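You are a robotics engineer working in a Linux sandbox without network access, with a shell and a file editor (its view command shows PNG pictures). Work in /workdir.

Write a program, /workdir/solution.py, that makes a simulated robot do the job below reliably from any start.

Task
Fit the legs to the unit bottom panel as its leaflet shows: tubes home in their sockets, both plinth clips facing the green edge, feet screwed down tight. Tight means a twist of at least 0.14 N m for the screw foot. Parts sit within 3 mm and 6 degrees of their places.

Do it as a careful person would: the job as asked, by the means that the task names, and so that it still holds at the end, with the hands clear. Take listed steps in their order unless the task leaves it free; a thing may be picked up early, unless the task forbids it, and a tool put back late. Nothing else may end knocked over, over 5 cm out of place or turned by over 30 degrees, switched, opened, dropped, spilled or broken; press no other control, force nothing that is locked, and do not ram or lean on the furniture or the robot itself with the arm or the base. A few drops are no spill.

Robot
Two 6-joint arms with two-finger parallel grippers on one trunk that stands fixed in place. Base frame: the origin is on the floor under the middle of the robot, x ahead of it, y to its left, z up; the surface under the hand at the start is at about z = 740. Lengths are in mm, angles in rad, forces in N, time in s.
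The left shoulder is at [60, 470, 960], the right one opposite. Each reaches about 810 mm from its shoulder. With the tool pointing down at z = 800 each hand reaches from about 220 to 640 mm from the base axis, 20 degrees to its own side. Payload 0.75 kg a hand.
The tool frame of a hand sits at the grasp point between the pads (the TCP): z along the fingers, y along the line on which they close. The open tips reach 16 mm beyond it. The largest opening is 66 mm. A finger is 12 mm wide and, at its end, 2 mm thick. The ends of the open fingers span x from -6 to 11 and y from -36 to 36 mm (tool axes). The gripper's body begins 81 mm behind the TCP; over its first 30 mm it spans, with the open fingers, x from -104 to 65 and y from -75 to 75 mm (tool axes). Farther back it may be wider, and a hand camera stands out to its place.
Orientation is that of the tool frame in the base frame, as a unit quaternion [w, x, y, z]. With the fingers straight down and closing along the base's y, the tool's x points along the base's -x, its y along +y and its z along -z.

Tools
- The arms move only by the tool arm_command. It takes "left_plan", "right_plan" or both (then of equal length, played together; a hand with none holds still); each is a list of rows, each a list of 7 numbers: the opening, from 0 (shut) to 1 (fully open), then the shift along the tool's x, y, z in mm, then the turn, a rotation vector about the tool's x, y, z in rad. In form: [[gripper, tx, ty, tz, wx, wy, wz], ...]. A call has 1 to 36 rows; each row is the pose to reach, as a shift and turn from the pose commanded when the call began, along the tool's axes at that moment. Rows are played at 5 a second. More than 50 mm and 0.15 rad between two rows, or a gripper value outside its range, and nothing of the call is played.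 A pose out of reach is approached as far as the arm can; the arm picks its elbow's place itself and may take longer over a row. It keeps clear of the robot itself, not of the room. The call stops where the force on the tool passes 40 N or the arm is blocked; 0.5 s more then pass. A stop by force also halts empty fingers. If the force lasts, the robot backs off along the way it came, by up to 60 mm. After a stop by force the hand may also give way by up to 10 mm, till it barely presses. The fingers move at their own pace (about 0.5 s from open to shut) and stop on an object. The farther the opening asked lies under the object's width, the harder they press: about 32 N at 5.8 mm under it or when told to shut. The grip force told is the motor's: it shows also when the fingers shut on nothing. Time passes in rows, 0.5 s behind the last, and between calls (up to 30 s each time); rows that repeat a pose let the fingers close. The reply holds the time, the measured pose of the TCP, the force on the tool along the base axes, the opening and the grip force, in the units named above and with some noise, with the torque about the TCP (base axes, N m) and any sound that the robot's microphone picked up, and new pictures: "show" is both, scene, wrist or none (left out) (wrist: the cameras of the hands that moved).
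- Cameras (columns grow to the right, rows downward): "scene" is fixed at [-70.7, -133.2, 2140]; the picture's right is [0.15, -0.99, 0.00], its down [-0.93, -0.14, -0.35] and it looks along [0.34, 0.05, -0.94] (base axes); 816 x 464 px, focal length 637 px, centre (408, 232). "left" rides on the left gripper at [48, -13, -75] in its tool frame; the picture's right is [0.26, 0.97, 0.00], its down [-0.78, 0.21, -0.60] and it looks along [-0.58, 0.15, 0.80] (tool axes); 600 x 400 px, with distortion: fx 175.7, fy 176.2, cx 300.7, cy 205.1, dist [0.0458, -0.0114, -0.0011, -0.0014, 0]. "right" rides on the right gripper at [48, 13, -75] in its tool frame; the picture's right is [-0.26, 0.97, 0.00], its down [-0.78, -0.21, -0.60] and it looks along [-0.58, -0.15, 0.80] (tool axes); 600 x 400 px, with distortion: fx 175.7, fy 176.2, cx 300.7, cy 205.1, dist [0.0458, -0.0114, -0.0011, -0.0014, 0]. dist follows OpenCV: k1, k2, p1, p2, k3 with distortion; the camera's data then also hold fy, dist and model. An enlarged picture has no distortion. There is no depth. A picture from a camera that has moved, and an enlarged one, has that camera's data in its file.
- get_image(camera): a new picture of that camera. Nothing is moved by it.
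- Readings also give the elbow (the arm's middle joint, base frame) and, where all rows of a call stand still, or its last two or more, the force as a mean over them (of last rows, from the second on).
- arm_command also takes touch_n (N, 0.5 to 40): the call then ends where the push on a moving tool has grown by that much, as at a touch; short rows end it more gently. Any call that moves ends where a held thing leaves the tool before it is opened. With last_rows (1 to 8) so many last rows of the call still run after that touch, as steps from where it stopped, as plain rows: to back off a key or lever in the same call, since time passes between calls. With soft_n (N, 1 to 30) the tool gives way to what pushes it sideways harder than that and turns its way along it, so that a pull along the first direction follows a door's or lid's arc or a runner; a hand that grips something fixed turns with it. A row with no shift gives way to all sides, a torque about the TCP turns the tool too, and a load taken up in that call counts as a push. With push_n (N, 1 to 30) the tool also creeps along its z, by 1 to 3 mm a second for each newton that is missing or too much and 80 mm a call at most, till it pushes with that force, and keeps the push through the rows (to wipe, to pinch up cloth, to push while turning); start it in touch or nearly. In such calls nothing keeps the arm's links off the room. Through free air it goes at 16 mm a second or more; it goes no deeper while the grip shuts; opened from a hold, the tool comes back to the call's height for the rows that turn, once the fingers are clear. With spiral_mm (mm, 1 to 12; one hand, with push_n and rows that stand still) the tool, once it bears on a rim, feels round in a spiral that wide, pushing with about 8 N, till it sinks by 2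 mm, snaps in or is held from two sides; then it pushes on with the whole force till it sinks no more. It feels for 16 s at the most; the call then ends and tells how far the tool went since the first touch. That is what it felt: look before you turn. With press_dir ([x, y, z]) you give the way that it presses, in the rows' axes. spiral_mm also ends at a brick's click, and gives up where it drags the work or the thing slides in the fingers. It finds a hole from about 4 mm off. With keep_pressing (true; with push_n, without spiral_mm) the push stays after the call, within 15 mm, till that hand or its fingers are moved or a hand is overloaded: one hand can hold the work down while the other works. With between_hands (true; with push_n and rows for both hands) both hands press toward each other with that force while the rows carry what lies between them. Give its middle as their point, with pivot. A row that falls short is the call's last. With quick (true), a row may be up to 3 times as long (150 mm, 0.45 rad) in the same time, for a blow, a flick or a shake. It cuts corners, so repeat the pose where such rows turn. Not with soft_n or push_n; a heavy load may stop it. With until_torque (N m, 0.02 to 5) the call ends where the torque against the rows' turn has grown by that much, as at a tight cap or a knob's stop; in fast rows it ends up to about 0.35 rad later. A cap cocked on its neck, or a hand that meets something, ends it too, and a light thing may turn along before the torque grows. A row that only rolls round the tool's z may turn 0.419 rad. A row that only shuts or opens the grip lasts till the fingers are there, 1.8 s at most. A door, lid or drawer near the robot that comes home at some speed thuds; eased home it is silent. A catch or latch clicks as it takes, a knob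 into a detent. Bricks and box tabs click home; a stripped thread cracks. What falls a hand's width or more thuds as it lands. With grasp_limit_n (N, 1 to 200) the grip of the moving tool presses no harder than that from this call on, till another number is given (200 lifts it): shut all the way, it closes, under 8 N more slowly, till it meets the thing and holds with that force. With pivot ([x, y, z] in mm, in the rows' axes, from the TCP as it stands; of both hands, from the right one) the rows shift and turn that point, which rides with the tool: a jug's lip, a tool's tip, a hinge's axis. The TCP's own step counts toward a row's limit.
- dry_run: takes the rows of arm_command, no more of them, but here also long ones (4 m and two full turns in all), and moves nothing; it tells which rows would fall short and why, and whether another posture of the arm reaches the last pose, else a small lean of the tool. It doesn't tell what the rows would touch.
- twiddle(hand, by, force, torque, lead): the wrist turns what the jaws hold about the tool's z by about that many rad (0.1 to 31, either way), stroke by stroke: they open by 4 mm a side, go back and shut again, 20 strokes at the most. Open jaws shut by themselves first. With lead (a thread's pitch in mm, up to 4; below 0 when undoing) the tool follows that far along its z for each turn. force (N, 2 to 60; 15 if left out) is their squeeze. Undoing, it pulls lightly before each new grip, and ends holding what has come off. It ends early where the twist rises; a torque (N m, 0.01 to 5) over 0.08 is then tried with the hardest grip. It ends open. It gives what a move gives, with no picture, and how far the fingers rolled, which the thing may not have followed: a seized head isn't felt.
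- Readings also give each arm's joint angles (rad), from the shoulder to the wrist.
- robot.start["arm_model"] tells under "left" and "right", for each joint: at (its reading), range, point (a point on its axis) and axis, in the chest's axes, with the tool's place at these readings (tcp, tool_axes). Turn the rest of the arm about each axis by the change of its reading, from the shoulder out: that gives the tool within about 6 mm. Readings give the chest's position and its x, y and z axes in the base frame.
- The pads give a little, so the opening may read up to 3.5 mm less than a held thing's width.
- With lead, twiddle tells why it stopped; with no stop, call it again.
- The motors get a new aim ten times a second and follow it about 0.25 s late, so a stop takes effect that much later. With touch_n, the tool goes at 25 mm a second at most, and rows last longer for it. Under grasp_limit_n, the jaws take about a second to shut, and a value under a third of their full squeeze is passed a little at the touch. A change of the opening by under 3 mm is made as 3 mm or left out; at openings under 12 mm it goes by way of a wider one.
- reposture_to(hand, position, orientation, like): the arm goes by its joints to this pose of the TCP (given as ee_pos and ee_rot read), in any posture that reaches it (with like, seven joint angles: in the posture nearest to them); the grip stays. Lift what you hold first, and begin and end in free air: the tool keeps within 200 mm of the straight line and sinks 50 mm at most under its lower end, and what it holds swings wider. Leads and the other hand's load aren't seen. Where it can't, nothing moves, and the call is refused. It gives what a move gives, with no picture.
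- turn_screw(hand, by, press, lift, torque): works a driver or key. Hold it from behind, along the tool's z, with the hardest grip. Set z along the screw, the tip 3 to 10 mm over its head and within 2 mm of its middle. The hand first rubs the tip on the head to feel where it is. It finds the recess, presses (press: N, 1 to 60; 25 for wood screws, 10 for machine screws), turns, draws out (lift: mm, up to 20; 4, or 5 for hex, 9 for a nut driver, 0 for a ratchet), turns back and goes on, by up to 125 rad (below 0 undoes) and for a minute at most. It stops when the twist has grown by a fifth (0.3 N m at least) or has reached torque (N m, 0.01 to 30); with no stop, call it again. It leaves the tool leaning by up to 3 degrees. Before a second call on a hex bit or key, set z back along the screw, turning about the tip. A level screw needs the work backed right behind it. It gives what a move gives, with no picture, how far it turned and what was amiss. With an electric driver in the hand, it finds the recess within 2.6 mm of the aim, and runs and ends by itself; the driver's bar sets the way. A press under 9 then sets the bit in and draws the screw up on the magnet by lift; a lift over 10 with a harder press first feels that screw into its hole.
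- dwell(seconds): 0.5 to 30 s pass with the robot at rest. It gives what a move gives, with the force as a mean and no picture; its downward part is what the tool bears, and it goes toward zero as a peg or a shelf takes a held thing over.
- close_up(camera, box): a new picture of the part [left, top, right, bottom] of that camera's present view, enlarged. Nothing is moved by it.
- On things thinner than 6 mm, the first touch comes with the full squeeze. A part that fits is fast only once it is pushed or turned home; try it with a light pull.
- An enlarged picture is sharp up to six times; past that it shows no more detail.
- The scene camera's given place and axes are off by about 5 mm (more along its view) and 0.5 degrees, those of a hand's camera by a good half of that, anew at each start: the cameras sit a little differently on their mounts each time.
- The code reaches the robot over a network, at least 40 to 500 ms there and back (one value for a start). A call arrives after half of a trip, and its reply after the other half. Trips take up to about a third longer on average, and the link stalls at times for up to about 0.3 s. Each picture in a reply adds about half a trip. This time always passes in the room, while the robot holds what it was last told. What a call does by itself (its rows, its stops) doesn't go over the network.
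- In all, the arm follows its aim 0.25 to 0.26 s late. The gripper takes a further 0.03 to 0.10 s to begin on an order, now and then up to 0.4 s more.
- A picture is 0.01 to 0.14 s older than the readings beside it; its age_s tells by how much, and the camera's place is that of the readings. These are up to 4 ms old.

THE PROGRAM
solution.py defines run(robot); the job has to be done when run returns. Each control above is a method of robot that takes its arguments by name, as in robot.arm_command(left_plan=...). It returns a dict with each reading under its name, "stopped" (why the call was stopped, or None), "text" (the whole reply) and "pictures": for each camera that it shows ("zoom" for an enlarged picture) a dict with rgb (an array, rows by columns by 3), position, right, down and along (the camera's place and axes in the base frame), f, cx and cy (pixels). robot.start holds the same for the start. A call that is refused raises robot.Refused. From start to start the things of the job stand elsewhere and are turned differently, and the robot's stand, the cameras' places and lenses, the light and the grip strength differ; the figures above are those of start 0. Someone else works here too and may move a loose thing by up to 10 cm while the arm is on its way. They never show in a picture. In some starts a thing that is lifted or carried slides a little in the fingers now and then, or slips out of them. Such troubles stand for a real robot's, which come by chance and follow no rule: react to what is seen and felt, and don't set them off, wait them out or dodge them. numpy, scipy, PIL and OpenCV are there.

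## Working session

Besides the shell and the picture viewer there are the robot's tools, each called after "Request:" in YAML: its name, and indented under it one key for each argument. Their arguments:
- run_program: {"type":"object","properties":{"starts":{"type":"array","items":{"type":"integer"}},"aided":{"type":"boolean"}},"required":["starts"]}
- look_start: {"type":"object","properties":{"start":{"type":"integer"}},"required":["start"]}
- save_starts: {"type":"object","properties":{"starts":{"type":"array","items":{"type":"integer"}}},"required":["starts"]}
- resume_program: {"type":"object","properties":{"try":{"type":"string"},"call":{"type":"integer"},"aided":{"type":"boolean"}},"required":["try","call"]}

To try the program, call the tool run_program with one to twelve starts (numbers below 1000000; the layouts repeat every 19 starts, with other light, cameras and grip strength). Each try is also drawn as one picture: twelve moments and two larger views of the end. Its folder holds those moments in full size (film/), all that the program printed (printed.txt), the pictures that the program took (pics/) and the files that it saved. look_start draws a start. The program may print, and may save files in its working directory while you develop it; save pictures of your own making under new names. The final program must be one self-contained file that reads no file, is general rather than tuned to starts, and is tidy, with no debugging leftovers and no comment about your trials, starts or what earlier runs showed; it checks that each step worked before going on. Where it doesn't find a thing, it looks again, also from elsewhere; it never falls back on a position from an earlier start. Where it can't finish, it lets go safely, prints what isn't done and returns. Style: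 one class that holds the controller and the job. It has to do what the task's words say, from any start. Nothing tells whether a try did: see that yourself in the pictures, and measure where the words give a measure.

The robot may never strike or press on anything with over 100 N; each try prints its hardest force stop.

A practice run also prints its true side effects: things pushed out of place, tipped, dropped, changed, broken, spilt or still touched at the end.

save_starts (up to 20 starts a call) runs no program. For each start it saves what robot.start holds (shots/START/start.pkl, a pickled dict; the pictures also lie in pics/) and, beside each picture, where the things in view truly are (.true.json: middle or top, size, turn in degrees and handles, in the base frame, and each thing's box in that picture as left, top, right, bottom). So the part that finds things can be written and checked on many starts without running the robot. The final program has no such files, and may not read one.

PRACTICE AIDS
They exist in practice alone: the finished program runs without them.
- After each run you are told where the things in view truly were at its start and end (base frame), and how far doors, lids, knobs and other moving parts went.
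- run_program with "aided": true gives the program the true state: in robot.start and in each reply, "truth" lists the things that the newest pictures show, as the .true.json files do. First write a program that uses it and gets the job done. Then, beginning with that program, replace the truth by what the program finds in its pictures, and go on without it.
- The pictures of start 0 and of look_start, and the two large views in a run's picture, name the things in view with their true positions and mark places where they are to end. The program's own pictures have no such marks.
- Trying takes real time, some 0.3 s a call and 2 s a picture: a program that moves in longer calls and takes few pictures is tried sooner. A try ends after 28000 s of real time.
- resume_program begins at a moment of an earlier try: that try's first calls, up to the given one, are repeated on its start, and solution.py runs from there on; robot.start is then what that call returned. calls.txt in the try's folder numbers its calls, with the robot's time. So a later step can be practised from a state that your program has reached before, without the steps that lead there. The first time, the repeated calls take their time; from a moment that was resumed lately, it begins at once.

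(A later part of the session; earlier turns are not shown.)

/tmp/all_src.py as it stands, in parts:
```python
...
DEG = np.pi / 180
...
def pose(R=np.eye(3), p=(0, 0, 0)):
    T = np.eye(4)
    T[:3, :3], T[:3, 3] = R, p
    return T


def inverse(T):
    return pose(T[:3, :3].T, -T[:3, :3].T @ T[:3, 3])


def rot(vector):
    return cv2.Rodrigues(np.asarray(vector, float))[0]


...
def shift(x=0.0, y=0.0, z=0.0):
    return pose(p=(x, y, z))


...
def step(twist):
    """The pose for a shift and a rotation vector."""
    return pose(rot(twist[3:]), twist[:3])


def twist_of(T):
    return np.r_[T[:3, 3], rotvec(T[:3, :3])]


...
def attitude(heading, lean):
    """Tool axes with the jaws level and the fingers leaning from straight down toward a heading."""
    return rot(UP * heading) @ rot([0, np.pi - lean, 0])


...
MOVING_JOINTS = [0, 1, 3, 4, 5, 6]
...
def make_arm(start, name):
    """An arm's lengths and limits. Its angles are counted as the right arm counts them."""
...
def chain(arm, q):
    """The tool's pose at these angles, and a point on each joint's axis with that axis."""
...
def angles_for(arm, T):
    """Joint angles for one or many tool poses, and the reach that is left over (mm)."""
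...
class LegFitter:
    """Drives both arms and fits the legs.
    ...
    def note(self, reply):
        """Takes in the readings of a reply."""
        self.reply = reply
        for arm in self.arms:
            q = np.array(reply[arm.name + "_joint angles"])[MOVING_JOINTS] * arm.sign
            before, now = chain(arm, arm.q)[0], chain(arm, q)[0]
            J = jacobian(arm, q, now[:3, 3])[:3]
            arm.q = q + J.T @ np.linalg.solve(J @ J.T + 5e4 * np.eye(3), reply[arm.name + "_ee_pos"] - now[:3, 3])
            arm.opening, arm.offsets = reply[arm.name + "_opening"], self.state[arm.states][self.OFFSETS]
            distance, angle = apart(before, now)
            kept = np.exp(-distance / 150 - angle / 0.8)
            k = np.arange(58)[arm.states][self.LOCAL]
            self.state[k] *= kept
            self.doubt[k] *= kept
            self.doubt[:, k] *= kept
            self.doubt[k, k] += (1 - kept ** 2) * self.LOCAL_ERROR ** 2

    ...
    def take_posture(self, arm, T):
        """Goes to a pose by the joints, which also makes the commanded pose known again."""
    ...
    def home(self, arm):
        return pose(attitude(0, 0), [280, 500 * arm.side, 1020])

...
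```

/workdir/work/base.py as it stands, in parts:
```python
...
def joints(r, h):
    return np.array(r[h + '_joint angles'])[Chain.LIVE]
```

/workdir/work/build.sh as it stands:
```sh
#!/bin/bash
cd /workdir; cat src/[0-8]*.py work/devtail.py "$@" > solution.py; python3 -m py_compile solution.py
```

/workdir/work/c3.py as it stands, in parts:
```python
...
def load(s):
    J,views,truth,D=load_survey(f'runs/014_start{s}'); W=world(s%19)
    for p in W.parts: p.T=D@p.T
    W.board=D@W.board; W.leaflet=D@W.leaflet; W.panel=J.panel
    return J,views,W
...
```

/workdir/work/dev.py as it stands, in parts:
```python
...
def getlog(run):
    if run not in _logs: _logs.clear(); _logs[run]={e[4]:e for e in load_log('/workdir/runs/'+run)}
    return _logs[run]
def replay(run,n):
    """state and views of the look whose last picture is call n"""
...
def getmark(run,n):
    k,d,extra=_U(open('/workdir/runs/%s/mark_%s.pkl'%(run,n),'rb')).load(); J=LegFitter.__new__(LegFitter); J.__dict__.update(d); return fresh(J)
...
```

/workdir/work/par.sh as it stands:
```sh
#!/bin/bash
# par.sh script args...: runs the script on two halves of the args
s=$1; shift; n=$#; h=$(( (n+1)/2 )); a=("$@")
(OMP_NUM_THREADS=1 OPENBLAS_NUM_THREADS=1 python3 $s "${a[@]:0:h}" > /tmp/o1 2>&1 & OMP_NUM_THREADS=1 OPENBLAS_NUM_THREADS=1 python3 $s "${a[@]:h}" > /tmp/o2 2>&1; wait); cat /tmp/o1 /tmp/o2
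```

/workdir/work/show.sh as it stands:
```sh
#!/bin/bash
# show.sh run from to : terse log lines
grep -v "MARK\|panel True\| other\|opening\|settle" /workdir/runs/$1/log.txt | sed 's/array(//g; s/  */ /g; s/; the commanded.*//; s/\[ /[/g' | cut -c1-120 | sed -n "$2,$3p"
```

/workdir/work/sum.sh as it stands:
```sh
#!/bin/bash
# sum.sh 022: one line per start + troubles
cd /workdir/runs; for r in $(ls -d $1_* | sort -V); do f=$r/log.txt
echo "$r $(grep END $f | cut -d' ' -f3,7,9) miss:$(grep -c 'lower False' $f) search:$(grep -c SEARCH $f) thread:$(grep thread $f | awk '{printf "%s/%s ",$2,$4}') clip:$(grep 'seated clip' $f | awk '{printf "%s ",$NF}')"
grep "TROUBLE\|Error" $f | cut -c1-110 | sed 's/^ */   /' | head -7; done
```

View /workdir/work/a.png

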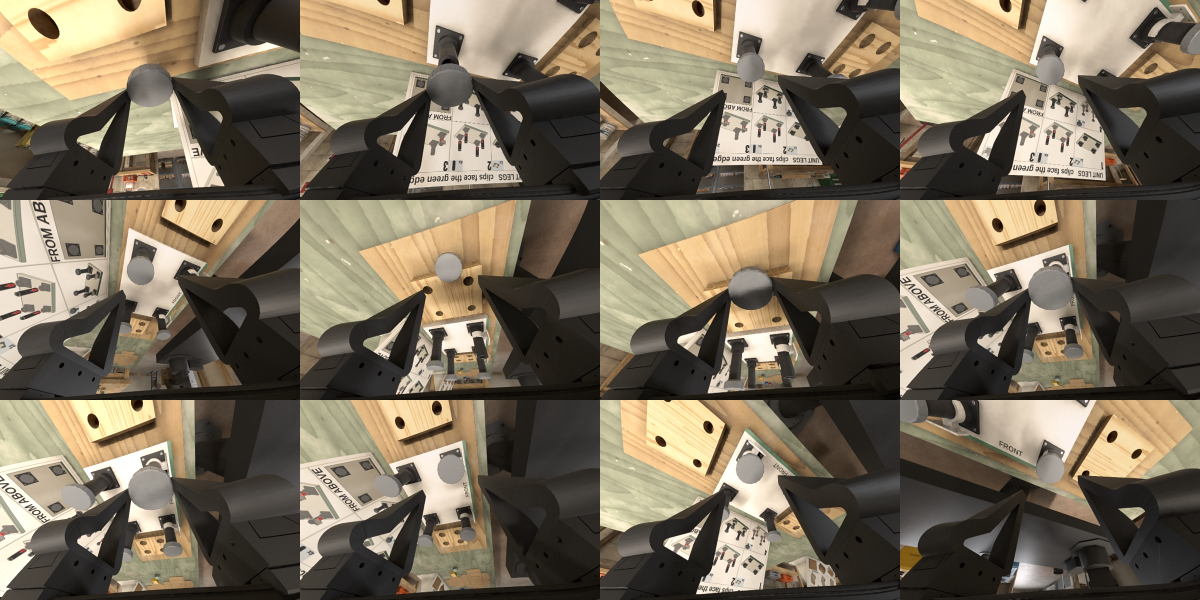

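Request:
run_program:
  starts: [58,64,1901,1907,1905,1909,1920,1926]
  aided: true

```text
start 58: the program ran to its end; ended at 152 s after 70 calls; force stops 0; side effects: none; picture: runs/031_start58/film.png
truly, at the start (base frame, mm): unit bottom panel middle [404.0, 145.0, 773.0], turned -90.0 degrees; leg tube middle [305.0, 421.0, 797.0], turned -87.0 degrees; leg tube middle [521.0, 530.0, 797.0], turned -126.0 degrees; leg tube middle [250.0, 385.0, 797.0], turned -99.0 degrees; leg tube middle [608.0, 464.0, 757.0], turned -88.0 degrees; plinth clip middle [348.0, 544.0, 765.0], turned -74.0 degrees; plinth clip middle [425.0, 515.0, 765.0], turned -69.0 degrees; screw foot middle [293.0, -246.0, 771.0], turned 113.0 degrees; screw foot middle [441.0, -249.0, 771.0], turned -174.0 degrees; screw foot middle [261.0, -77.0, 771.0], turned 11.0 degrees; screw foot middle [525.0, -118.0, 771.0], turned -78.0 degrees; unit legs kit board middle [395.0, 145.0, 758.0], turned -90.0 degrees; unit legs leaflet middle [664.0, 178.0, 873.0], turned -92.0 degrees
truly, at the end (base frame, mm): unit bottom panel middle [404.0, 145.0, 773.0], turned -90.0 degrees; leg tube middle [305.0, 421.0, 797.0], turned -87.0 degrees; leg tube middle [521.0, 530.0, 797.0], turned -126.0 degrees; leg tube middle [250.0, 385.0, 797.0], turned -99.0 degrees; leg tube middle [405.0, 180.0, 784.0], turned 109.0 degrees; plinth clip middle [348.0, 544.0, 765.0], turned -74.0 degrees; plinth clip middle [425.0, 515.0, 765.0], turned -69.0 degrees; screw foot middle [293.0, -246.0, 771.0], turned 113.0 degrees; screw foot middle [441.0, -249.0, 771.0], turned -175.0 degrees; screw foot middle [261.0, -77.0, 771.0], turned 11.0 degrees; unit legs kit board middle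 [395.0, 145.0, 758.0], turned -90.0 degrees; unit legs leaflet middle [664.0, 178.0, 873.0], turned -92.0 degrees
^^^^^^^
  File "solution.py", line 2052, in _t5
    if _T[0]>_T[1]: raise RuntimeError('too many troubles')
                    ^^^^^^^^^^^^^^^^^^^^^^^^^^^^^^^^^^^^^^^
RuntimeError: too many troubles

start 64: the program ran to its end; ended at 503 s after 210 calls; force stops 0; side effects: none; picture: runs/031_start64/film.png
truly, at the start (base frame, mm): unit bottom panel middle [492.0, 32.0, 773.0], turned -91.0 degrees; leg tube middle [544.0, 429.0, 797.0], turned 92.0 degrees; leg tube middle [714.0, 309.0, 757.0], turned 91.0 degrees; leg tube middle [714.0, 364.0, 757.0], turned 79.0 degrees; leg tube middle [563.0, 255.0, 797.0], turned -91.0 degrees; plinth clip middle [375.0, 437.0, 765.0], turned 37.0 degrees; plinth clip middle [356.0, 272.0, 765.0], turned 31.0 degrees; screw foot middle [611.0, -252.0, 771.0], turned -45.0 degrees; screw foot middle [385.0, -324.0, 772.0], turned -33.0 degrees; screw foot middle [517.0, -194.0, 773.0], turned -91.0 degrees; screw foot middle [536.0, -334.0, 771.0], turned -102.0 degrees; unit legs kit board middle [483.0, 32.0, 758.0], turned -91.0 degrees
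truly, at the end (base frame, mm): unit bottom panel middle [492.0, 32.0, 773.0], turned -91.0 degrees; leg tube middle [415.0, -71.0, 823.0], turned -31.0 degrees; leg tube middle [714.0, 308.0, 757.0], turned 89.0 degrees; leg tube middle [404.0, 77.0, 784.0], turned 88.0 degrees; leg tube middle [565.0, -75.0, 823.0], turned -90.0 degrees; plinth clip middle [375.0, 437.0, 765.0], turned 37.0 degrees; plinth clip middle [356.0, 272.0, 765.0], turned 31.0 degrees; screw foot middle [611.0, -252.0, 771.0], turned -45.0 degrees; screw foot middle [385.0, -324.0, 772.0], turned -33.0 degrees; screw foot middle [517.0, -194.0, 773.0], turned -91.0 degrees; screw foot middle [536.0, -334.0, 771.0], turned -102.0 degrees; unit legs kit board middle [483.0, 32.0, 758.0], turned -91.0 degrees; unit legs leaflet middle [789.0, -12.0, 873.0], turned -98.0 degrees
truly, parts that move: brown mailer right inner wall turns from 90 (shut) to 0 (open) degrees: 0 at the start, 0 to 0 on the way, 0 at the end; brown mailer right wall top turns from 90 (shut) to 0 (open) degrees: 0 at the start, 0 to 0 on the way, 0 at the end; brown mailer right front ear turns from 90 (shut) to 0 (open) degrees: -0 at the start, -0 to -0 on the way, -0 at the end; brown mailer right back ear turns from 90 (shut) to 0 (open) degrees: 0 at the start, 0 to 0 on the way, 0 at the end
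^^^^^^^
  File "solution.py", line 2052, in _t5
    if _T[0]>_T[1]: raise RuntimeError('too many troubles')
                    ^^^^^^^^^^^^^^^^^^^^^^^^^^^^^^^^^^^^^^^
RuntimeError: too many troubles

start 1901: the program ran to its end; ended at 287 s after 137 calls; force stops 0; side effects: none; picture: runs/031_start1901/film.png
truly, at the start (base frame, mm): unit bottom panel middle [404.0, 145.0, 773.0], turned -90.0 degrees; leg tube middle [305.0, 421.0, 797.0], turned -87.0 degrees; leg tube middle [521.0, 530.0, 797.0], turned -126.0 degrees; leg tube middle [250.0, 385.0, 797.0], turned -99.0 degrees; leg tube middle [608.0, 464.0, 757.0], turned -88.0 degrees; plinth clip middle [348.0, 544.0, 765.0], turned -74.0 degrees; plinth clip middle [425.0, 515.0, 765.0], turned -69.0 degrees; screw foot middle [293.0, -246.0, 771.0], turned 113.0 degrees; screw foot middle [441.0, -249.0, 771.0], turned -174.0 degrees; screw foot middle [261.0, -77.0, 771.0], turned 11.0 degrees; screw foot middle [525.0, -118.0, 771.0], turned -78.0 degrees; unit legs kit board middle [395.0, 145.0, 758.0], turned -90.0 degrees; unit legs leaflet middle [664.0, 178.0, 873.0], turned -92.0 degrees
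truly, at the end (base frame, mm): unit bottom panel middle [404.0, 145.0, 773.0], turned -90.0 degrees; leg tube middle [480.0, 250.0, 823.0], turned -91.0 degrees; leg tube middle [330.0, 40.0, 823.0], turned -149.0 degrees; leg tube middle [330.0, 250.0, 823.0], turned -90.0 degrees; leg tube middle [480.0, 40.0, 823.0], turned -90.0 degrees; plinth clip middle [348.0, 544.0, 765.0], turned -74.0 degrees; plinth clip middle [425.0, 515.0, 765.0], turned -69.0 degrees; screw foot middle [293.0, -246.0, 771.0], turned 113.0 degrees; screw foot middle [441.0, -249.0, 771.0], turned -174.0 degrees; screw foot middle [261.0, -77.0, 771.0], turned 11.0 degrees

start 1907: the program ran to its end; ended at 302 s after 163 calls; force stops 0; side effects: none; picture: runs/031_start1907/film.png
truly, at the start (base frame, mm): unit bottom panel middle [492.0, 32.0, 773.0], turned -91.0 degrees; leg tube middle [544.0, 429.0, 797.0], turned 92.0 degrees; leg tube middle [714.0, 309.0, 757.0], turned 91.0 degrees; leg tube middle [714.0, 363.0, 757.0], turned 79.0 degrees; leg tube middle [563.0, 255.0, 797.0], turned -91.0 degrees; plinth clip middle [375.0, 437.0, 765.0], turned 37.0 degrees; plinth clip middle [356.0, 272.0, 765.0], turned 31.0 degrees; screw foot middle [610.0, -252.0, 771.0], turned -45.0 degrees; screw foot middle [384.0, -324.0, 772.0], turned -33.0 degrees; screw foot middle [517.0, -194.0, 773.0], turned -91.0 degrees; screw foot middle [536.0, -335.0, 771.0], turned -102.0 degrees; unit legs kit board middle [483.0, 32.0, 758.0], turned -91.0 degrees
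truly, at the end (base frame, mm): unit bottom panel middle [492.0, 32.0, 773.0], turned -91.0 degrees; leg tube middle [420.0, 139.0, 823.0], turned 89.0 degrees; leg tube middle [415.0, -72.0, 823.0], turned 28.0 degrees; leg tube middle [565.0, -75.0, 823.0], turned -152.0 degrees; leg tube middle [570.0, 135.0, 823.0], turned -91.0 degrees; plinth clip middle [375.0, 437.0, 765.0], turned 37.0 degrees; plinth clip middle [356.0, 272.0, 765.0], turned 31.0 degrees; screw foot middle [610.0, -252.0, 771.0], turned -45.0 degrees; screw foot middle [384.0, -324.0, 772.0], turned -33.0 degrees; screw foot middle [517.0, -194.0, 773.0], turned -91.0 degrees; screw foot middle [536.0, -335.0, 771.0], turned -102.0 degrees; wax tin middle [580.0, 685.0, 749.0], turned -90.0 degrees
truly, parts that move: brown mailer right inner wall turns from 90 (shut) to 0 (open) degrees: 0 at the start, 0 to 0 on the way, 0 at the end; brown mailer right wall top turns from 90 (shut) to 0 (open) degrees: 0 at the start, 0 to 0 on the way, 0 at the end; brown mailer right front ear turns from 90 (shut) to 0 (open) degrees: -0 at the start, -0 to -0 on the way, -0 at the end; brown mailer right lid wing turns from 90 (shut) to 0 (open) degrees: 0 at the start, 0 to 0 on the way, 0 at the end

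start 1905: the program ran to its end; ended at 254 s after 146 calls; force stops 0; side effects: none; picture: runs/031_start1905/film.png
truly, at the start (base frame, mm): unit bottom panel middle [354.0, 45.0, 773.0], turned -90.0 degrees; leg tube middle [228.0, 424.0, 797.0], turned -163.0 degrees; leg tube middle [586.0, 298.0, 757.0], turned -93.0 degrees; leg tube middle [291.0, 419.0, 797.0], turned 118.0 degrees; leg tube middle [420.0, 270.0, 797.0], turned -90.0 degrees; plinth clip middle [260.0, 313.0, 765.0], turned 8.0 degrees; plinth clip middle [399.0, 417.0, 765.0], turned -16.0 degrees; screw foot middle [482.0, -214.0, 771.0], turned -166.0 degrees; screw foot middle [250.0, -316.0, 772.0], turned -95.0 degrees; screw foot middle [285.0, -180.0, 773.0], turned 58.0 degrees; screw foot middle [399.0, -362.0, 771.0], turned -61.0 degrees; unit legs kit board middle [345.0, 45.0, 758.0], turned -90.0 degrees; unit legs leaflet middle [641.0, 58.0, 873.0], turned -88.0 degrees
truly, at the end (base frame, mm): unit bottom panel middle [354.0, 45.0, 773.0], turned -90.0 degrees; leg tube middle [430.0, 150.0, 823.0], turned 148.0 degrees; leg tube middle [280.0, 150.0, 823.0], turned 30.0 degrees; leg tube middle [280.0, -60.0, 823.0], turned 149.0 degrees; leg tube middle [430.0, -60.0, 823.0], turned 152.0 degrees; plinth clip middle [260.0, 313.0, 765.0], turned 8.0 degrees; plinth clip middle [399.0, 417.0, 765.0], turned -16.0 degrees; screw foot middle [250.0, -316.0, 772.0], turned -95.0 degrees; screw foot middle [285.0, -180.0, 773.0], turned 58.0 degrees; screw foot middle [399.0, -362.0, 771.0], turned -61.0 degrees; wax tin middle [430.0, 685.0, 749.0], turned -90.0 degrees; brown mailer right inner wall middle [303.0, 759.0, 741.0],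 turned to 0.0 degrees (shut 90.0, open 0.0); brown mailer right wall top middle [303.0, 792.0, 741.0], turned to 0.0 degrees (shut 90.0, open 0.0); yellow carton middle [465.0, 765.0, 749.0], turned -84.0 degrees; brown mailer right outer wall middle [303.0, 826.0, 741.0], turned to -0.0 degrees (shut 90.0, open 0.0); brown mailer right front ear middle [217.0, 835.0, 741.0], turned to -0.0 degrees (shut 90.0, open 0.0)
truly, parts that move: brown mailer right inner wall turns from 90 (shut) to 0 (open) degrees: 0 at the start, 0 to 0 on the way, 0 at the end; brown mailer right wall top turns from 90 (shut) to 0 (open) degrees: 0 at the start, 0 to 0 on the way, 0 at the end; brown mailer right outer wall turns from 90 (shut) to 0 (open) degrees: -0 at the start, -0 to -0 on the way, -0 at the end; brown mailer right front ear turns from 90 (shut) to 0 (open) degrees: -0 at the start, -0 to -0 on the way, -0 at the end

start 1909: the program ran to its end; ended at 308 s after 146 calls; force stops 0; side effects: none; picture: runs/031_start1909/film.png
truly, at the start (base frame, mm): unit bottom panel middle [490.0, 17.0, 773.0], turned -89.0 degrees; leg tube middle [363.0, 339.0, 797.0], turned -173.0 degrees; leg tube middle [587.0, 382.0, 797.0], turned -108.0 degrees; leg tube middle [450.0, 404.0, 797.0], turned -35.0 degrees; leg tube middle [699.0, 275.0, 757.0], turned -81.0 degrees; plinth clip middle [375.0, 425.0, 765.0], turned -9.0 degrees; plinth clip middle [342.0, 225.0, 765.0], turned 19.0 degrees; screw foot middle [378.0, -269.0, 771.0], turned 77.0 degrees; screw foot middle [610.0, -352.0, 771.0], turned 154.0 degrees; screw foot middle [490.0, -368.0, 771.0], turned 90.0 degrees; screw foot middle [572.0, -261.0, 772.0], turned -117.0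 degrees; unit legs kit board middle [481.0, 17.0, 758.0], turned -89.0 degrees
truly, at the end (base frame, mm): unit bottom panel middle [490.0, 17.0, 773.0], turned -89.0 degrees; leg tube middle [414.0, 120.0, 823.0], turned -150.0 degrees; leg tube middle [418.0, -89.0, 823.0], turned 150.0 degrees; leg tube middle [565.0, 124.0, 823.0], turned -29.0 degrees; leg tube middle [568.0, -86.0, 823.0], turned 32.0 degrees; plinth clip middle [375.0, 425.0, 765.0], turned -9.0 degrees; plinth clip middle [342.0, 225.0, 765.0], turned 19.0 degrees; screw foot middle [378.0, -269.0, 771.0], turned 77.0 degrees; screw foot middle [610.0, -352.0, 771.0], turned 154.0 degrees; screw foot middle [490.0, -368.0, 771.0], turned 90.0 degrees; screw foot middle [572.0, -261.0, 772.0], turned -117.0 degrees; wax tin middle [580.0, 685.0, 749.0], turned -90.0 degrees
truly, parts that move: brown mailer right inner wall turns from 90 (shut) to 0 (open) degrees: 0 at the start, 0 to 0 on the way, 0 at the end; brown mailer right wall top turns from 90 (shut) to 0 (open) degrees: 0 at the start, 0 to 0 on the way, 0 at the end; brown mailer right front ear turns from 90 (shut) to 0 (open) degrees: -0 at the start, -0 to -0 on the way, -0 at the end

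start 1920: the program ran to its end; ended at 244 s after 131 calls; force stops 0; side effects: none; picture: runs/031_start1920/film.png
truly, at the start (base frame, mm): unit bottom panel middle [404.0, 145.0, 773.0], turned -90.0 degrees; leg tube middle [305.0, 421.0, 797.0], turned -87.0 degrees; leg tube middle [521.0, 530.0, 797.0], turned -126.0 degrees; leg tube middle [250.0, 385.0, 797.0], turned -99.0 degrees; leg tube middle [608.0, 465.0, 757.0], turned -88.0 degrees; plinth clip middle [348.0, 544.0, 765.0], turned -74.0 degrees; plinth clip middle [425.0, 516.0, 765.0], turned -69.0 degrees; screw foot middle [293.0, -246.0, 771.0], turned 113.0 degrees; screw foot middle [441.0, -249.0, 771.0], turned -174.0 degrees; screw foot middle [261.0, -77.0, 771.0], turned 11.0 degrees; screw foot middle [525.0, -118.0, 771.0], turned -78.0 degrees; unit legs kit board middle [395.0, 145.0, 758.0], turned -90.0 degrees; unit legs leaflet middle [664.0, 178.0, 873.0], turned -92.0 degrees
truly, at the end (base frame, mm): unit bottom panel middle [404.0, 145.0, 773.0], turned -90.0 degrees; leg tube middle [480.0, 250.0, 823.0], turned -92.0 degrees; leg tube middle [330.0, 40.0, 823.0], turned -150.0 degrees; leg tube middle [330.0, 250.0, 823.0], turned -90.0 degrees; leg tube middle [480.0, 40.0, 823.0], turned -89.0 degrees; plinth clip middle [348.0, 544.0, 765.0], turned -74.0 degrees; plinth clip middle [425.0, 516.0, 765.0], turned -69.0 degrees; screw foot middle [293.0, -246.0, 771.0], turned 113.0 degrees; screw foot middle [441.0, -249.0, 771.0], turned -174.0 degrees; screw foot middle [261.0, -77.0, 771.0], turned 11.0 degrees; screw foot middle [525.0, -118.0, 771.0], turned -78.0 degrees
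truly, parts that move: brown mailer right lid wing turns from 90 (shut) to 0 (open) degrees: 0 at the start, 0 to 0 on the way, 0 at the end

start 1926: the program ran to its end; ended at 277 s after 160 calls; force stops 0; side effects: none; picture: runs/031_start1926/film.png
truly, at the start (base frame, mm): unit bottom panel middle [492.0, 32.0, 773.0], turned -91.0 degrees; leg tube middle [544.0, 429.0, 797.0], turned 92.0 degrees; leg tube middle [714.0, 309.0, 757.0], turned 91.0 degrees; leg tube middle [714.0, 364.0, 757.0], turned 79.0 degrees; leg tube middle [563.0, 255.0, 797.0], turned -91.0 degrees; plinth clip middle [375.0, 437.0, 765.0], turned 37.0 degrees; plinth clip middle [356.0, 272.0, 765.0], turned 31.0 degrees; screw foot middle [611.0, -252.0, 771.0], turned -45.0 degrees; screw foot middle [385.0, -324.0, 772.0], turned -33.0 degrees; screw foot middle [517.0, -194.0, 773.0], turned -91.0 degrees; screw foot middle [536.0, -334.0, 771.0], turned -102.0 degrees; unit legs kit board middle [483.0, 32.0, 758.0], turned -91.0 degrees
truly, at the end (base frame, mm): unit bottom panel middle [492.0, 32.0, 773.0], turned -91.0 degrees; leg tube middle [420.0, 139.0, 823.0], turned 89.0 degrees; leg tube middle [415.0, -71.0, 823.0], turned 28.0 degrees; leg tube middle [565.0, -75.0, 823.0], turned -152.0 degrees; leg tube middle [570.0, 135.0, 823.0], turned -91.0 degrees; plinth clip middle [375.0, 437.0, 765.0], turned 37.0 degrees; plinth clip middle [356.0, 272.0, 765.0], turned 31.0 degrees; screw foot middle [611.0, -252.0, 771.0], turned -45.0 degrees; screw foot middle [385.0, -324.0, 772.0], turned -33.0 degrees; screw foot middle [517.0, -194.0, 773.0], turned -91.0 degrees; screw foot middle [536.0, -334.0, 771.0], turned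 -102.0 degrees; brown mailer right inner wall middle [453.0, 759.0, 741.0], turned to 0.0 degrees (shut 90.0, open 0.0); brown mailer right wall top middle [453.0, 792.0, 741.0], turned to 0.0 degrees (shut 90.0, open 0.0); wax tin middle [580.0, 685.0, 749.0], turned -90.0 degrees; brown mailer right front ear middle [367.0, 835.0, 741.0], turned to -0.0 degrees (shut 90.0, open 0.0)
truly, parts that move: brown mailer right inner wall turns from 90 (shut) to 0 (open) degrees: 0 at the start, 0 to 0 on the way, 0 at the end; brown mailer right wall top turns from 90 (shut) to 0 (open) degrees: 0 at the start, 0 to 0 on the way, 0 at the end; brown mailer right front ear turns from 90 (shut) to 0 (open) degrees: -0 at the start, -0 to -0 on the way, -0 at the end; brown mailer right back ear turns from 90 (shut) to 0 (open) degrees: 0 at the start, 0 to 0 on the way, 0 at the end
```

```bash
cd /workdir && work/sum.sh 031 | cut -c1-150; work/show.sh 031_start58 11 60; cat work/j3.py
```

```text
031_start58 70 152.0 63 miss:0 search:0 thread: clip:
   TROUBLE #47 the hand does not get to its place
   TROUBLE #50 the hand does not get to its place
   TROUBLE #57 the hand does not get to its place
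   TROUBLE #60 the hand does not get to its place
   TROUBLE #63 the hand does not get to its place
   TROUBLE #65 the hand does not get to its place
   TROUBLE #67 no tube can be taken
031_start64 210 502.5 170 miss:0 search:2 thread: clip:
   TROUBLE #66 a tube lies the other way round
   TROUBLE #79 stopped on the way: stopped in row 6 (left hand): the held thing left the tool; the commanded po
   TROUBLE #189 the hand does not get to its place
   TROUBLE #193 the hand does not get to its place
   TROUBLE #200 the hand does not get to its place
   TROUBLE #204 the hand does not get to its place
   TROUBLE #207 the hand does not get to its place
031_start1901 137 286.4 82 miss:0 search:1 thread: clip:
031_start1905 146 253.8 71 miss:1 search:1 thread: clip:
031_start1907 163 301.6 51 miss:0 search:0 thread: clip:
   TROUBLE #26 a tube lies the other way round
031_start1909 146 308.1 78 miss:0 search:0 thread: clip:
031_start1920 131 243.7 67 miss:0 search:0 thread: clip:
031_start1926 160 276.6 51 miss:0 search:0 thread: clip:
   TROUBLE #26 a tube lies the other way round
BRING tube 3
 plan ('left', 'lean 105 w 34', 'cost 39.8', [605.1, 461.6, 756. ]), '->', None, [400.2, 177.6, 784. ]))
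 #26 panel False 0.00 0.00/0 [0. 0. 0. 0. 0. 0.]
 refit tube 0.87 0.87/414 [0.3 -0.1 0.1 -0.2 -1.4 -0. ] err[1.1 0. -0.1] tilt 89/90
 ends True
 #33 panel False 0.00 0.00/0 [0. 0. 0. 0. 0. 0.]
 hold 0.71/330 [-2.1 -0.3 0.2 0.3 1.3 0. ] err[0.8 -0.6 0.5] tilt 90/90
 put_down #33
 hold 0.74/333 [0.1 -0. -0. -0. -0.1 0. ] err[-0.2 1.7 0.8] tilt 89/89
 refit tube 0.81 0.82/408 [-1.3 -1.2 0.5 0.6 1. -0. ] err[-1.1 0.6 0.5] tilt 90/90
 plan ('left', 'lean 40 w 34', 'cost 16.0', [399.2, 179. , 784.5]), '->', 3, None)
 refit tube 0.87 0.90/428 [3.7 1.6 -1.7 -0.1 -0.2 0. ] err[0.3 -0.1 -3. ] tilt 90/90
 ends True
 TROUBLE #47 the hand does not get to its place
RECOVER
 TROUBLE #50 the hand does not get to its place
RECOVER
BRING tube 3
 plan ('left', 'lean 50 w 34', 'cost 22.9', [400. , 175.8, 780.7]), '->', 3, None)
 refit tube 0.90 0.92/326 [0.2 -0.9 -2. 0.6 -0.7 0. ] err[0.1 0.1 -2.9] tilt 90/90
 ends True
 TROUBLE #57 the hand does not get to its place
RECOVER
 TROUBLE #60 the hand does not get to its place
RECOVER
BRING tube 3
 plan ('left', 'lean 40 w 34', 'cost 22.9', [400. , 175.4, 780.3]), '->', 3, None)
 TROUBLE #63 the hand does not get to its place
RECOVER
 TROUBLE #65 the hand does not get to its place
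RECOVER
BRING tube 3
 plan ('left', 'lean 40 w 34', 'cost 34.2', [399.8, 174.2, 779.1]), '->', 3, None)
 TROUBLE #67 no tube can be taken
RECOVER
BRING tube 3
 LOOK_ON tube 3
 TROUBLE #70 the hand does not get to its place
Traceback (most recent call last):
 File "solution.py", line 2067, in run
 try: experiment(rb)
 ~~~~~~~~~~^^^^
 File "solution.py", line 2080, in experiment
 J.do_job()
 ~~~~~~~~^^
 File "solution.py", line 1941, in do_job
 self.persist(self.next_step)
 ~~~~~~~~~~~~^^^^^^^^^^^^^^^^
 File "solution.py", line 1864, in persist
 return action()
exec(open('/workdir/work/dev.py').read())
lg=getlog(sys.argv[1])
for n in range(int(sys.argv[2]),int(sys.argv[3])):
    nm,k,r,snap,_=lg[n]
    if nm!='arm_command': print(n,nm); continue
    h='left' if 'left_plan' in k else 'right'; P=np.array(k[h+'_plan'])
    print(n,len(P),'g%.1f'%P[-1,0],'rot%d'%(np.linalg.norm(P[-1,4:])/DEG),'pos',np.round(r[h+'_ee_pos']).astype(int),'F',np.round(r[h+'_force']).astype(int),'M',np.round(np.array(r[h+'_wrist_torque'])*100).astype(int),r[h+'_opening'],r[h+'_finger_force'],(r['stopped'] or '')[11:60])
```

```bash
cd /workdir && work/show.sh 031_start64 1 110 | grep -v "run_up\|seated\|hex\|panel False"
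```

```text
found tube 0.87 [567.7 260.7 795.9] up 1.0 err[-2.7 1.2 -1.1] tilt 0/0 yawerr 1.0
found tube 0.84 [545.9 434.4 797.3] up 1.0 err[-5.6 1. 0.3] tilt 0/0 yawerr -2.0
found tube 0.77 [719.3 317. 755.7] up -0.0 err[-2.1 3.5 -1.3] tilt 90/90
found tube 0.76 [719.2 371.2 756. ] up -0.0 err[-2.2 2.7 -1. ] tilt 90/90
found foot 0.82 [527.2 -188.3 771.7] up 1.0 err[2.8 1.3 -1.3] tilt 0/0
found foot 0.76 [396.3 -321.7 771.9] up 1.0 err[3.9 -2.1 -0.1] tilt 0/5
found foot 0.75 [547.8 -329.9 771.2] up 1.0 err[4.4 -0.3 0.2] tilt 0/1
found clip 0.81 [358.3 277.8 765. ] up 1.0 err[-5.2 1.4 -0. ] tilt 0/0 yawerr 0.9
found clip 0.78 [374.9 442.9 764.1] up 1.0 err[-7.5 1.4 -0.9] tilt 0/0 yawerr 0.6
BRING tube 3
 SEARCH [0, 1, 0]
 look_at #23 [621.7 -246.4 747.9]
 found foot 0.59 [619.7 -246.4 769.9] up 1.0 err[2.7 1.5 -1.1] tilt 1/0
 plan ('left', 'lean -59 w 34', 'cost 39.9', [719.2, 371.2, 756. ]), '->', None, [407.5, 2.3, 815. ]))
 refit tube 0.69 0.74/420 [0.4 2. -1.8 -0.3 0.6 0. ] err[0.6 0.5 -1.8] tilt 91/90
 ends False
RECOVER
BRING tube 3
 plan ('left', 'lean 105 w 32', 'cost 47.3', [720.6, 368.6, 755.2]), '->', None, [408.2, 36.7, 784. ]))
 refit tube 0.83 0.88/410 [-2. 0.4 -2.9 0.1 1.3 -0. ] err[-2.4 2. -1. ] tilt 89/90
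 ends True
 hold 0.82/224 [-1.4 -1.4 -0.6 -1.1 0.7 -0. ] err[-3.4 2.5 -0.5] tilt 91/91
 put_down #78
 #79 STOPPED stopped in row 6 (left hand): the held thing left the tool
 TROUBLE #79 stopped on the way: stopped in row 6 (left hand): the held thing left the tool
RECOVER
BRING tube 3
 LOOK_ON tube 3
 refit tube 0.18 0.21/375 [0.4 -0.3 3.3 -0.2 -0.6 -0. ] err[2.6 -329.6 26. ] tilt 0/0 yawerr 0.1
 SEARCH [1, 0, 0]
 look_at #87 [674.5 365.7 890.3]
 found tube 0.67 [642.6 308.3 765.8] up -0.0 err[-3.2 1.1 -0.2] tilt 90/90
 plan ('left', 'lean 10 w 34', 'cost 23.2', [565.5, 257.9, 795.8]), '->', None, [407.8, 37.5, 815. ]))
 refit tube 0.95 0.96/247 [-2. 3.2 2.3 0.5 1.3 0. ] err[-4.2 1.6 1.1] tilt 1/0 yawerr 1.0
 hold 0.80/301 [2.4 0. 0.3 0.3 -2.6 0. ] err[-5.6 2.9 0.8] tilt 1/2 yawerr 0.9
 put_down #102
 hold 0.94/275 [3.7 -5.8 -1.9 -3.4 -1.2 -0. ] err[0.3 -1.6 0.1] tilt 3/3 yawerr 5.2
 refit tube 0.88 0.92/293 [2.1 0.9 0.3 -0.1 -0. -0. ] err[-0.8 -0.7 0.3] tilt 0/0 yawerr 4.2
 plan ('right', 'lean 29 w 34', 'cost 7.5', [409.9, 38.5, 815.3]), '->', 3, None)
 refit tube 0.91 0.93/455 [0.8 0.6 -1.1 0.1 0. 0. ] err[0.4 -0.1 -0.8] tilt 0/0 yawerr 4.2
 hold 0.83/400 [1.1 -0.3 0.6 0.1 -0.6 -0. ] err[-0. -0.6 -0.2] tilt 0/1 yawerr 4.0
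 put_on #121
 hold 0.94/347 [-0.1 -0. -0. -0. 0.1 0. ] err[1. 1.5 -0.8] tilt 0/0 yawerr 0.9
 #129 lower True tube depth 23.1 F [-0.3 0.8 1.7]
 refit tube 0.87 0.91/365 [1.3 1.1 -1.2 -0.1 0.3 0. ] err[2.1 2.1 -1.2] tilt 0/0 yawerr -0.8
BRING tube 1
 plan ('left', 'lean 29 w 34', 'cost 7.0', [544.4, 432.8, 797.4]), '->', 1, None)
 refit tube 0.94 0.96/439 [1.1 2.3 -0.5 0.9 -0.1 -0. ] err[-4.4 1.6 -0.1] tilt 0/0 yawerr -2.0
 hold 0.82/405 [-0.5 0.7 -0.1 0.5 0.9 -0. ] err[-4.1 1.8 0. ] tilt 1/2 yawerr -1.6
 put_on #143
 hold 0.83/346 [-0.1 -0.1 -0.1 -0.1 0.1 0. ] err[0.5 -0.5 0.7] tilt 1/1 yawerr 1.0
 hold 0.91/308 [-0. -0. 0. -0. 0. -0.] err[0.6 -1.4 0. ] tilt 0/1 yawerr 1.0
 #160 lower True tube depth 21.6 F [-1.7 1. 3.4]
 refit tube 0.94 0.96/351 [1.2 1.9 -0.4 0.7 -0.3 0. ] err[1. -2.3 -0.4] tilt 0/0 yawerr 0.1
BRING tube 2
 plan ('left', 'lean -90 w 34', 'cost 52.5', [641.9, 308.6, 765.9]), '->', None, [408.5, 72.4, 784. ]))
 refit tube 0.85 0.86/381 [1.2 -0.7 0.3 -0.1 0.8 0. ] err[-3.2 1.4 -2. ] tilt 90/90
 ends True
 hold 0.86/279 [1. -0.6 0.3 -1.5 -1.7 0. ] err[-3.6 1.8 -1. ] tilt 89/90
 put_down #174
 hold 0.82/298 [0.1 0. 0.1 0. -0. 0. ] err[-0.9 -0.7 -0.5] tilt 90/91
 refit tube 0.91 0.93/378 [-1.9 -8. -0.3 0.4 0.6 -0. ] err[-0.9 -0.3 -0.9] tilt 90/90
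 plan ('left', 'lean 40 w 34', 'cost 19.0', [409. , 80.8, 783.1]), '->', 2, None)
 refit tube 0.87 0.90/461 [1.7 0.3 -0.2 0. -1.9 -0. ] err[-0.7 -0.7 -0.9] tilt 88/90
 ends True
 TROUBLE #189 the hand does not get to its place
RECOVER
 TROUBLE #193 the hand does not get to its place
RECOVER
BRING tube 2
 plan ('left', 'lean 40 w 34', 'cost 22.2', [409.2, 80.5, 783.1]), '->', 2, None)
 refit tube 0.89 0.91/458 [-0.2 -0.8 -0.2 -0.5 0.2 0. ] err[-0.6 -0.4 -0.9] tilt 88/90
 ends True
 TROUBLE #200 the hand does not get to its place
RECOVER
 TROUBLE #204 the hand does not get to its place
RECOVER
BRING tube 2
 plan ('left', 'lean 40 w 34', 'cost 26.4', [409.4, 80.9, 783.1]), '->', 2, None)
 TROUBLE #207 the hand does not get to its place
RECOVER
 TROUBLE #210 the hand does not get to its place
Traceback (most recent call last):
 File "solution.py", line 2067, in run
 try: experiment(rb)
 ~~~~~~~~~~^^^^
 File "solution.py", line 2080, in experiment
 J.do_job()
 ~~~~~~~~^^
 File "solution.py", line 1941, in do_job
 self.persist(self.next_step)
 ~~~~~~~~~~~~^^^^^^^^^^^^^^^^
 File "solution.py", line 1863, in persist
```

```bash
cd /workdir && cat > work/j5.py <<'EOF'
exec(open('/workdir/work/dev.py').read())
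np.set_printoptions(precision=0)
run=sys.argv[1]; lg=getlog(run); J=getmark(run,'end'); a,b=int(sys.argv[2]),int(sys.argv[3])
n0=a
while not lg[n0][3]: n0-=1
K,_,_=replay(run,n0); sent={x.name:x.sent for x in K.arms}; arms={x.name:x for x in K.arms}
for x in K.arms: print(x.name,'limits',(x.limits/DEG).T.round().tolist(),'off',x.offsets/DEG,'lag',x.lag/DEG)
for n in range(n0+1,b+1):
    nm,k,r,snap,_=lg[n]
    if snap:
        K,_,_=replay(run,n); sent={x.name:x.sent for x in K.arms}
    if nm!='arm_command': continue
    h='left' if 'left_plan' in k else 'right'; P=np.array(k[h+'_plan']); arm=arms[h]
    Ts=[sent[h]@step(p[1:]) for p in P]; sent[h]=Ts[-1]
    q=np.array(r[h+'_joint angles'])[MOVING_JOINTS]*arm.sign
    print(n,h[0],len(P),'cmd',angles_for(arm,Ts[-1])[0]/DEG,'got',q/DEG,'d',np.array(r[h+'_ee_pos'])-Ts[-1][:3,3],'F',np.array(r[h+'_force']),(r['stopped'] or '')[:40])
    if len(sys.argv)>4 and n==int(sys.argv[4]):
        for T in Ts: print('     ',angles_for(arm,T)[0]/DEG,T[:3,3])
        print(r['text'][:600])
EOF
python3 work/j5.py 031_start58 41 57 47
```

```text
left limits [[-175.0, -104.0, 2.0, -175.0, -105.0, -175.0], [175.0, 70.0, 178.0, 175.0, 126.0, 175.0]] off [ 0. -0.  0. -1.  1.  2.] lag [ 0.  0. -0. -0. -0.  0.]
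right limits [[-175.0, -104.0, 2.0, -175.0, -105.0, -175.0], [175.0, 70.0, 178.0, 175.0, 126.0, 175.0]] off [ 0.  0.  1. -1.  0. -2.] lag [-0. -0. -0.  0.  0. -0.]
38 l 4 cmd [-36.  38.  85. -13.  64. 130.] got [-35.  38.  86. -13.  64. 130.] d [-5.  6. -7.] F [-5.  4.  2.] 
39 l 2 cmd [-35.  39.  85. -13.  63. 130.] got [-35.  39.  86. -13.  63. 130.] d [-5.  3. -4.] F [-6.  5.  4.] 
40 l 1 cmd [-35.  39.  85. -13.  63. 130.] got [-35.  40.  86. -13.  63. 130.] d [-5.  3. -6.] F [-4.  2.  2.] 
41 l 5 cmd [-33.  32.  77. -12.  77. 128.] got [-33.  34.  78. -12.  77. 129.] d [ -8.   2. -20.] F [-1. -0. -4.] 
44 l 18 cmd [-75.  25. 111.  60.  65.  47.] got [-75.  25. 111.  60.  65.  47.] d [-1.  2. -3.] F [ 1. -1.  3.] 
47 l 10 cmd [-64.  37. 109.  72.  54.  39.] got [-74.  27. 111.  61.  63.  46.] d [-60. -15.  68.] F [ 1. -2.  2.] 
      [-74.  26. 111.  61.  64.  46.] [317. 143. 861.]
      [-72.  27. 112.  63.  62.  46.] [329. 148. 851.]
      [-70.  29. 112.  65.  60.  45.] [344. 154. 838.]
      [-67.  31. 110.  67.  58.  44.] [361. 154. 829.]
      [-65.  32. 110.  69.  56.  43.] [373. 158. 819.]
      [-64.  33. 110.  70.  55.  42.] [379. 160. 814.]
      [-64.  34. 110.  70.  55.  41.] [379. 160. 807.]
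      [-64.  36. 109.  71.  54.  40.] [379. 160. 794.]
      [-64.  37. 109.  72.  54.  39.] [379. 160. 787.]
      [-64.  37. 109.  72.  54.  39.] [379. 160. 787.]
time_s: 99.6
left_ee_pos: [318.6, 144.9, 854.8]
left_ee_rot: [-0.059, 0.886, 0.155, 0.432]
left_force: [1.1, -1.8, 2.4]
left_wrist_torque: [0.1, 0.01, 0.05]
left_opening: 62.1
left_finger_force: 0.1
left_joint angles: [1.286, 0.464, 0.0, 1.943, -1.072, 1.108, -0.808]
left_elbow: [113.0, 289.9, 1200.9]
left hand out of reach, approached as far as the arm can: row 2 (row 2: the arm would meet the robot's body; short by 11.0 mm and 0.0 rad)
right_ee_pos: [282.6, -495.8, 1026.4]
right_ee_rot: [0.015, 0.016, 1.0, 0.009]
right_force: [0.8, 0.3, 0.3]
right_wrist_torque: [0.0, 0.01, -0.02]
right_openi
48 l 1 cmd [-64.  37. 109.  72.  54.  39.] got [-74.  27. 111.  61.  63.  46.] d [-60. -15.  67.] F [-0. -2.  1.] 
49 l 8 cmd [-64.  25. 106.  66.  62.  52.] got [-74.  18. 104.  59.  74.  59.] d [-63. -13.  56.] F [-1.  1. -4.] 
50 l 20 cmd [-21.  15. 103.   4.  43.   7.] got [-28.   3. 105.   8.  55.   0.] d [-59. -19.  64.] F [ 4. -3.  0.] 
51 l 5 cmd [-24.  20. 101.  -7.  43.  22.] got [-30.   6. 105.  -2.  52.  12.] d [-62. -12.  66.] F [-4.  3.  1.] 
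53 l 21 cmd [-63.  35. 108.  47.  48.  65.] got [-72.  25. 109.  40.  60.  68.] d [-57. -10.  69.] F [ 1. -1.  2.] 
56 l 1 cmd [-63.  35. 108.  47.  48.  65.] got [-72.  25. 109.  40.  60.  68.] d [-58. -11.  68.] F [ 0. -0.  2.] 
57 l 8 cmd [-53.  46. 106.  62.  36.  54.] got [-71.  27. 111.  37.  57.  70.] d [-125.  -31.  112.] F [-1. -1.  3.] 
```

```bash
cd /workdir
cat > work/s5.py <<'EOF'
exec(open('/workdir/work/dev.py').read())
import re
np.set_printoptions(precision=0)
for run in sys.argv[1:]:
    try: lg=getlog(run)
    except Exception as e: continue
    arms={h:make_arm(lg[0][2],h) for h in ('left','right')}
    for n,(nm,k,r,snap,_) in lg.items():
        for l in r.get('text','').split('\n'):
            if 'out of reach' in l:
                h=l.split()[0]; arm=arms[h]; q=np.array(r[h+'_joint angles'])[MOVING_JOINTS]*arm.sign; T,pts,_=chain(arm,q)
                print(run[:3],run[9:],n,h[0],len(k[h+'_plan']),re.sub(r'.*can: ','',l)[:110].replace("the arm would meet the robot's",'').replace('short by',''),'wrist',pts[4],'tcp',T[:3,3])
EOF
work/par.sh work/s5.py $(ls runs | grep -E "^(023|024|027|029|031)_") | cut -c1-190 | awk '{k=$1" "$2; if(c[k]++<3) print}' | head -50
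```

```text
023 4 230 l 1 row 1 (row 1: joint 6 at its end (1 is at the shoulder);  6.0 mm and 0.017 rad) wrist [ 458.  124. 1097.] tcp [460. 125. 898.]
023 4 259 l 5 row 3 (row 3: joint 6 at its end (1 is at the shoulder);  26.0 mm and 0.07 rad) wrist [ 453.  126. 1144.] tcp [459. 127. 945.]
023 4 295 l 4 row 2 (row 2: joint 6 at its end (1 is at the shoulder);  15.0 mm and 0.07 rad) wrist [ 303.  121. 1129.] tcp [306. 121. 930.]
031 58 47 l 10 row 2 (row 2:  body;  11.0 mm and 0.0 rad) wrist [169.  97. 979.] tcp [319. 145. 856.]
031 58 57 l 8 row 3 (row 3:  body;  21.0 mm and 0.035 rad) wrist [185. 102. 977.] tcp [272. 160. 807.]
031 64 189 l 7 row 1 (row 1:  body;  6.0 mm and 0.0 rad) wrist [156.  87. 980.] tcp [312.  86. 855.]
031 64 196 l 24 row 23 (row 23:  body;  7.0 mm and 0.0 rad) wrist [146.  39. 981.] tcp [295.  61. 850.]
031 64 200 l 10 row 1 (row 1:  body;  18.0 mm and 0.07 rad) wrist [145.  39. 981.] tcp [295.  60. 850.]
```

```bash
cd /workdir && cat > work/x12.py <<'EOF'

def experiment(rb):
    J=LegFitter(rb); rb.job=J; out=[]
    for arm in J.arms: J.take_posture(arm,J.home(arm))
    for arm in J.arms:
        for lean,heading,roll in (((50,0,0),(50,0,180),(62,-40,0),(62,40,0),(25,0,0),(25,0,180),(0,0,0)) if arm.side>0 else ((50,0,0),)):
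            R=attitude(heading*DEG*arm.side,lean*DEG)@rot([0,0,roll*0.85*DEG])
            for x in range(100,300,20):
                for y in (-60,0,60,120,180,240,300,360):
                    w=np.array([x,y*arm.side,1120.]); A=pose(R,w+arm.hand*R[:,2]); B=shift(z=-280)@A
                    qa,ra=angles_for(arm,A); qb,rb_=angles_for(arm,B)
                    if min(ra,rb_)<5: continue
                    mid=shift(250,250*arm.side,1120)@pose(R)@shift(z=arm.hand)
                    rows=[[1.0,*twist_of(inverse(arm.sent)@T).tolist()] for T in (mid,A,B)]
                    try: t=rb.r.dry_run(**{arm.name+'_plan':rows})['text']
                    except rb.Refused as e: t='REFUSED '+str(e)
                    out.append((arm.name,lean,heading,roll,x,y,t))
    pickle.dump(out,open('dry.pkl','wb')); print(len(out))
EOF
work/build.sh work/x12.py
```

```text
(no output)
```

Request:
run_program:
  starts: [58]
  aided: true

```text
start 58: the program ran to its end; ended at 90 s after 642 calls; force stops 0; side effects: none; picture: runs/032_start58/film.png
truly, at the start (base frame, mm): unit bottom panel middle [404.0, 145.0, 773.0], turned -90.0 degrees; leg tube middle [305.0, 421.0, 797.0], turned -87.0 degrees; leg tube middle [521.0, 530.0, 797.0], turned -126.0 degrees; leg tube middle [250.0, 385.0, 797.0], turned -99.0 degrees; leg tube middle [608.0, 464.0, 757.0], turned -88.0 degrees; plinth clip middle [348.0, 544.0, 765.0], turned -74.0 degrees; plinth clip middle [425.0, 515.0, 765.0], turned -69.0 degrees; screw foot middle [293.0, -246.0, 771.0], turned 113.0 degrees; screw foot middle [441.0, -249.0, 771.0], turned -174.0 degrees; screw foot middle [261.0, -77.0, 771.0], turned 11.0 degrees; screw foot middle [525.0, -118.0, 771.0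], turned -78.0 degrees; unit legs kit board middle [395.0, 145.0, 758.0], turned -90.0 degrees; unit legs leaflet middle [664.0, 178.0, 873.0], turned -92.0 degrees
truly, at the end (base frame, mm): unit bottom panel middle [404.0, 145.0, 773.0], turned -90.0 degrees; leg tube middle [305.0, 421.0, 797.0], turned -87.0 degrees; leg tube middle [521.0, 530.0, 797.0], turned -126.0 degrees; leg tube middle [250.0, 385.0, 797.0], turned -99.0 degrees; leg tube middle [608.0, 464.0, 757.0], turned -88.0 degrees; plinth clip middle [348.0, 544.0, 765.0], turned -74.0 degrees; plinth clip middle [425.0, 515.0, 765.0], turned -69.0 degrees; screw foot middle [293.0, -246.0, 771.0], turned 113.0 degrees; screw foot middle [441.0, -249.0, 771.0], turned -174.0 degrees; screw foot middle [261.0, -77.0, 771.0], turned 11.0 degrees; screw foot middle [525.0, -118.0, 771.0], turned -78.0 degrees; wax tin middle [480.0, 785.0, 749.0], turned -90.0 degrees
640
```

```bash
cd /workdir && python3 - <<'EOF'
import pickle
o=pickle.load(open('/workdir/runs/032_start58/dry.pkl','rb'))
for e in o[:2]+o[20:22]+o[60:61]: print(e[:6],e[6][:420].replace('\n',' | '))
EOF
```

```text
('left', 50, 0, 0, 100, -60) left hand would fall short: row 3 (row 3: the arm would meet the robot's body; short by 121.0 mm and 0.0 rad; no clear posture reaches the last pose from here)
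('left', 50, 0, 0, 100, 0) left hand would fall short: row 3 (row 3: the arm would meet the robot's body; short by 120.0 mm and 0.0 rad; no clear posture reaches the last pose from here)
('left', 50, 0, 0, 140, 180) left hand would fall short: row 3 (row 3: the arm would meet the robot's body; short by 67.0 mm and 0.0 rad; no clear posture reaches the last pose from here; it does with the tool turned by [-0.122, 0.192, -0.14] rad about the base axes)
('left', 50, 0, 0, 140, 240) left hand would fall short: row 3 (row 3: the arm would meet the robot's body; short by 67.0 mm and 0.0 rad; no clear posture reaches the last pose from here; it does with the tool turned by [0.0, 0.262, 0.0] rad about the base axes)
('left', 50, 0, 0, 240, 180) every row is in reach
```

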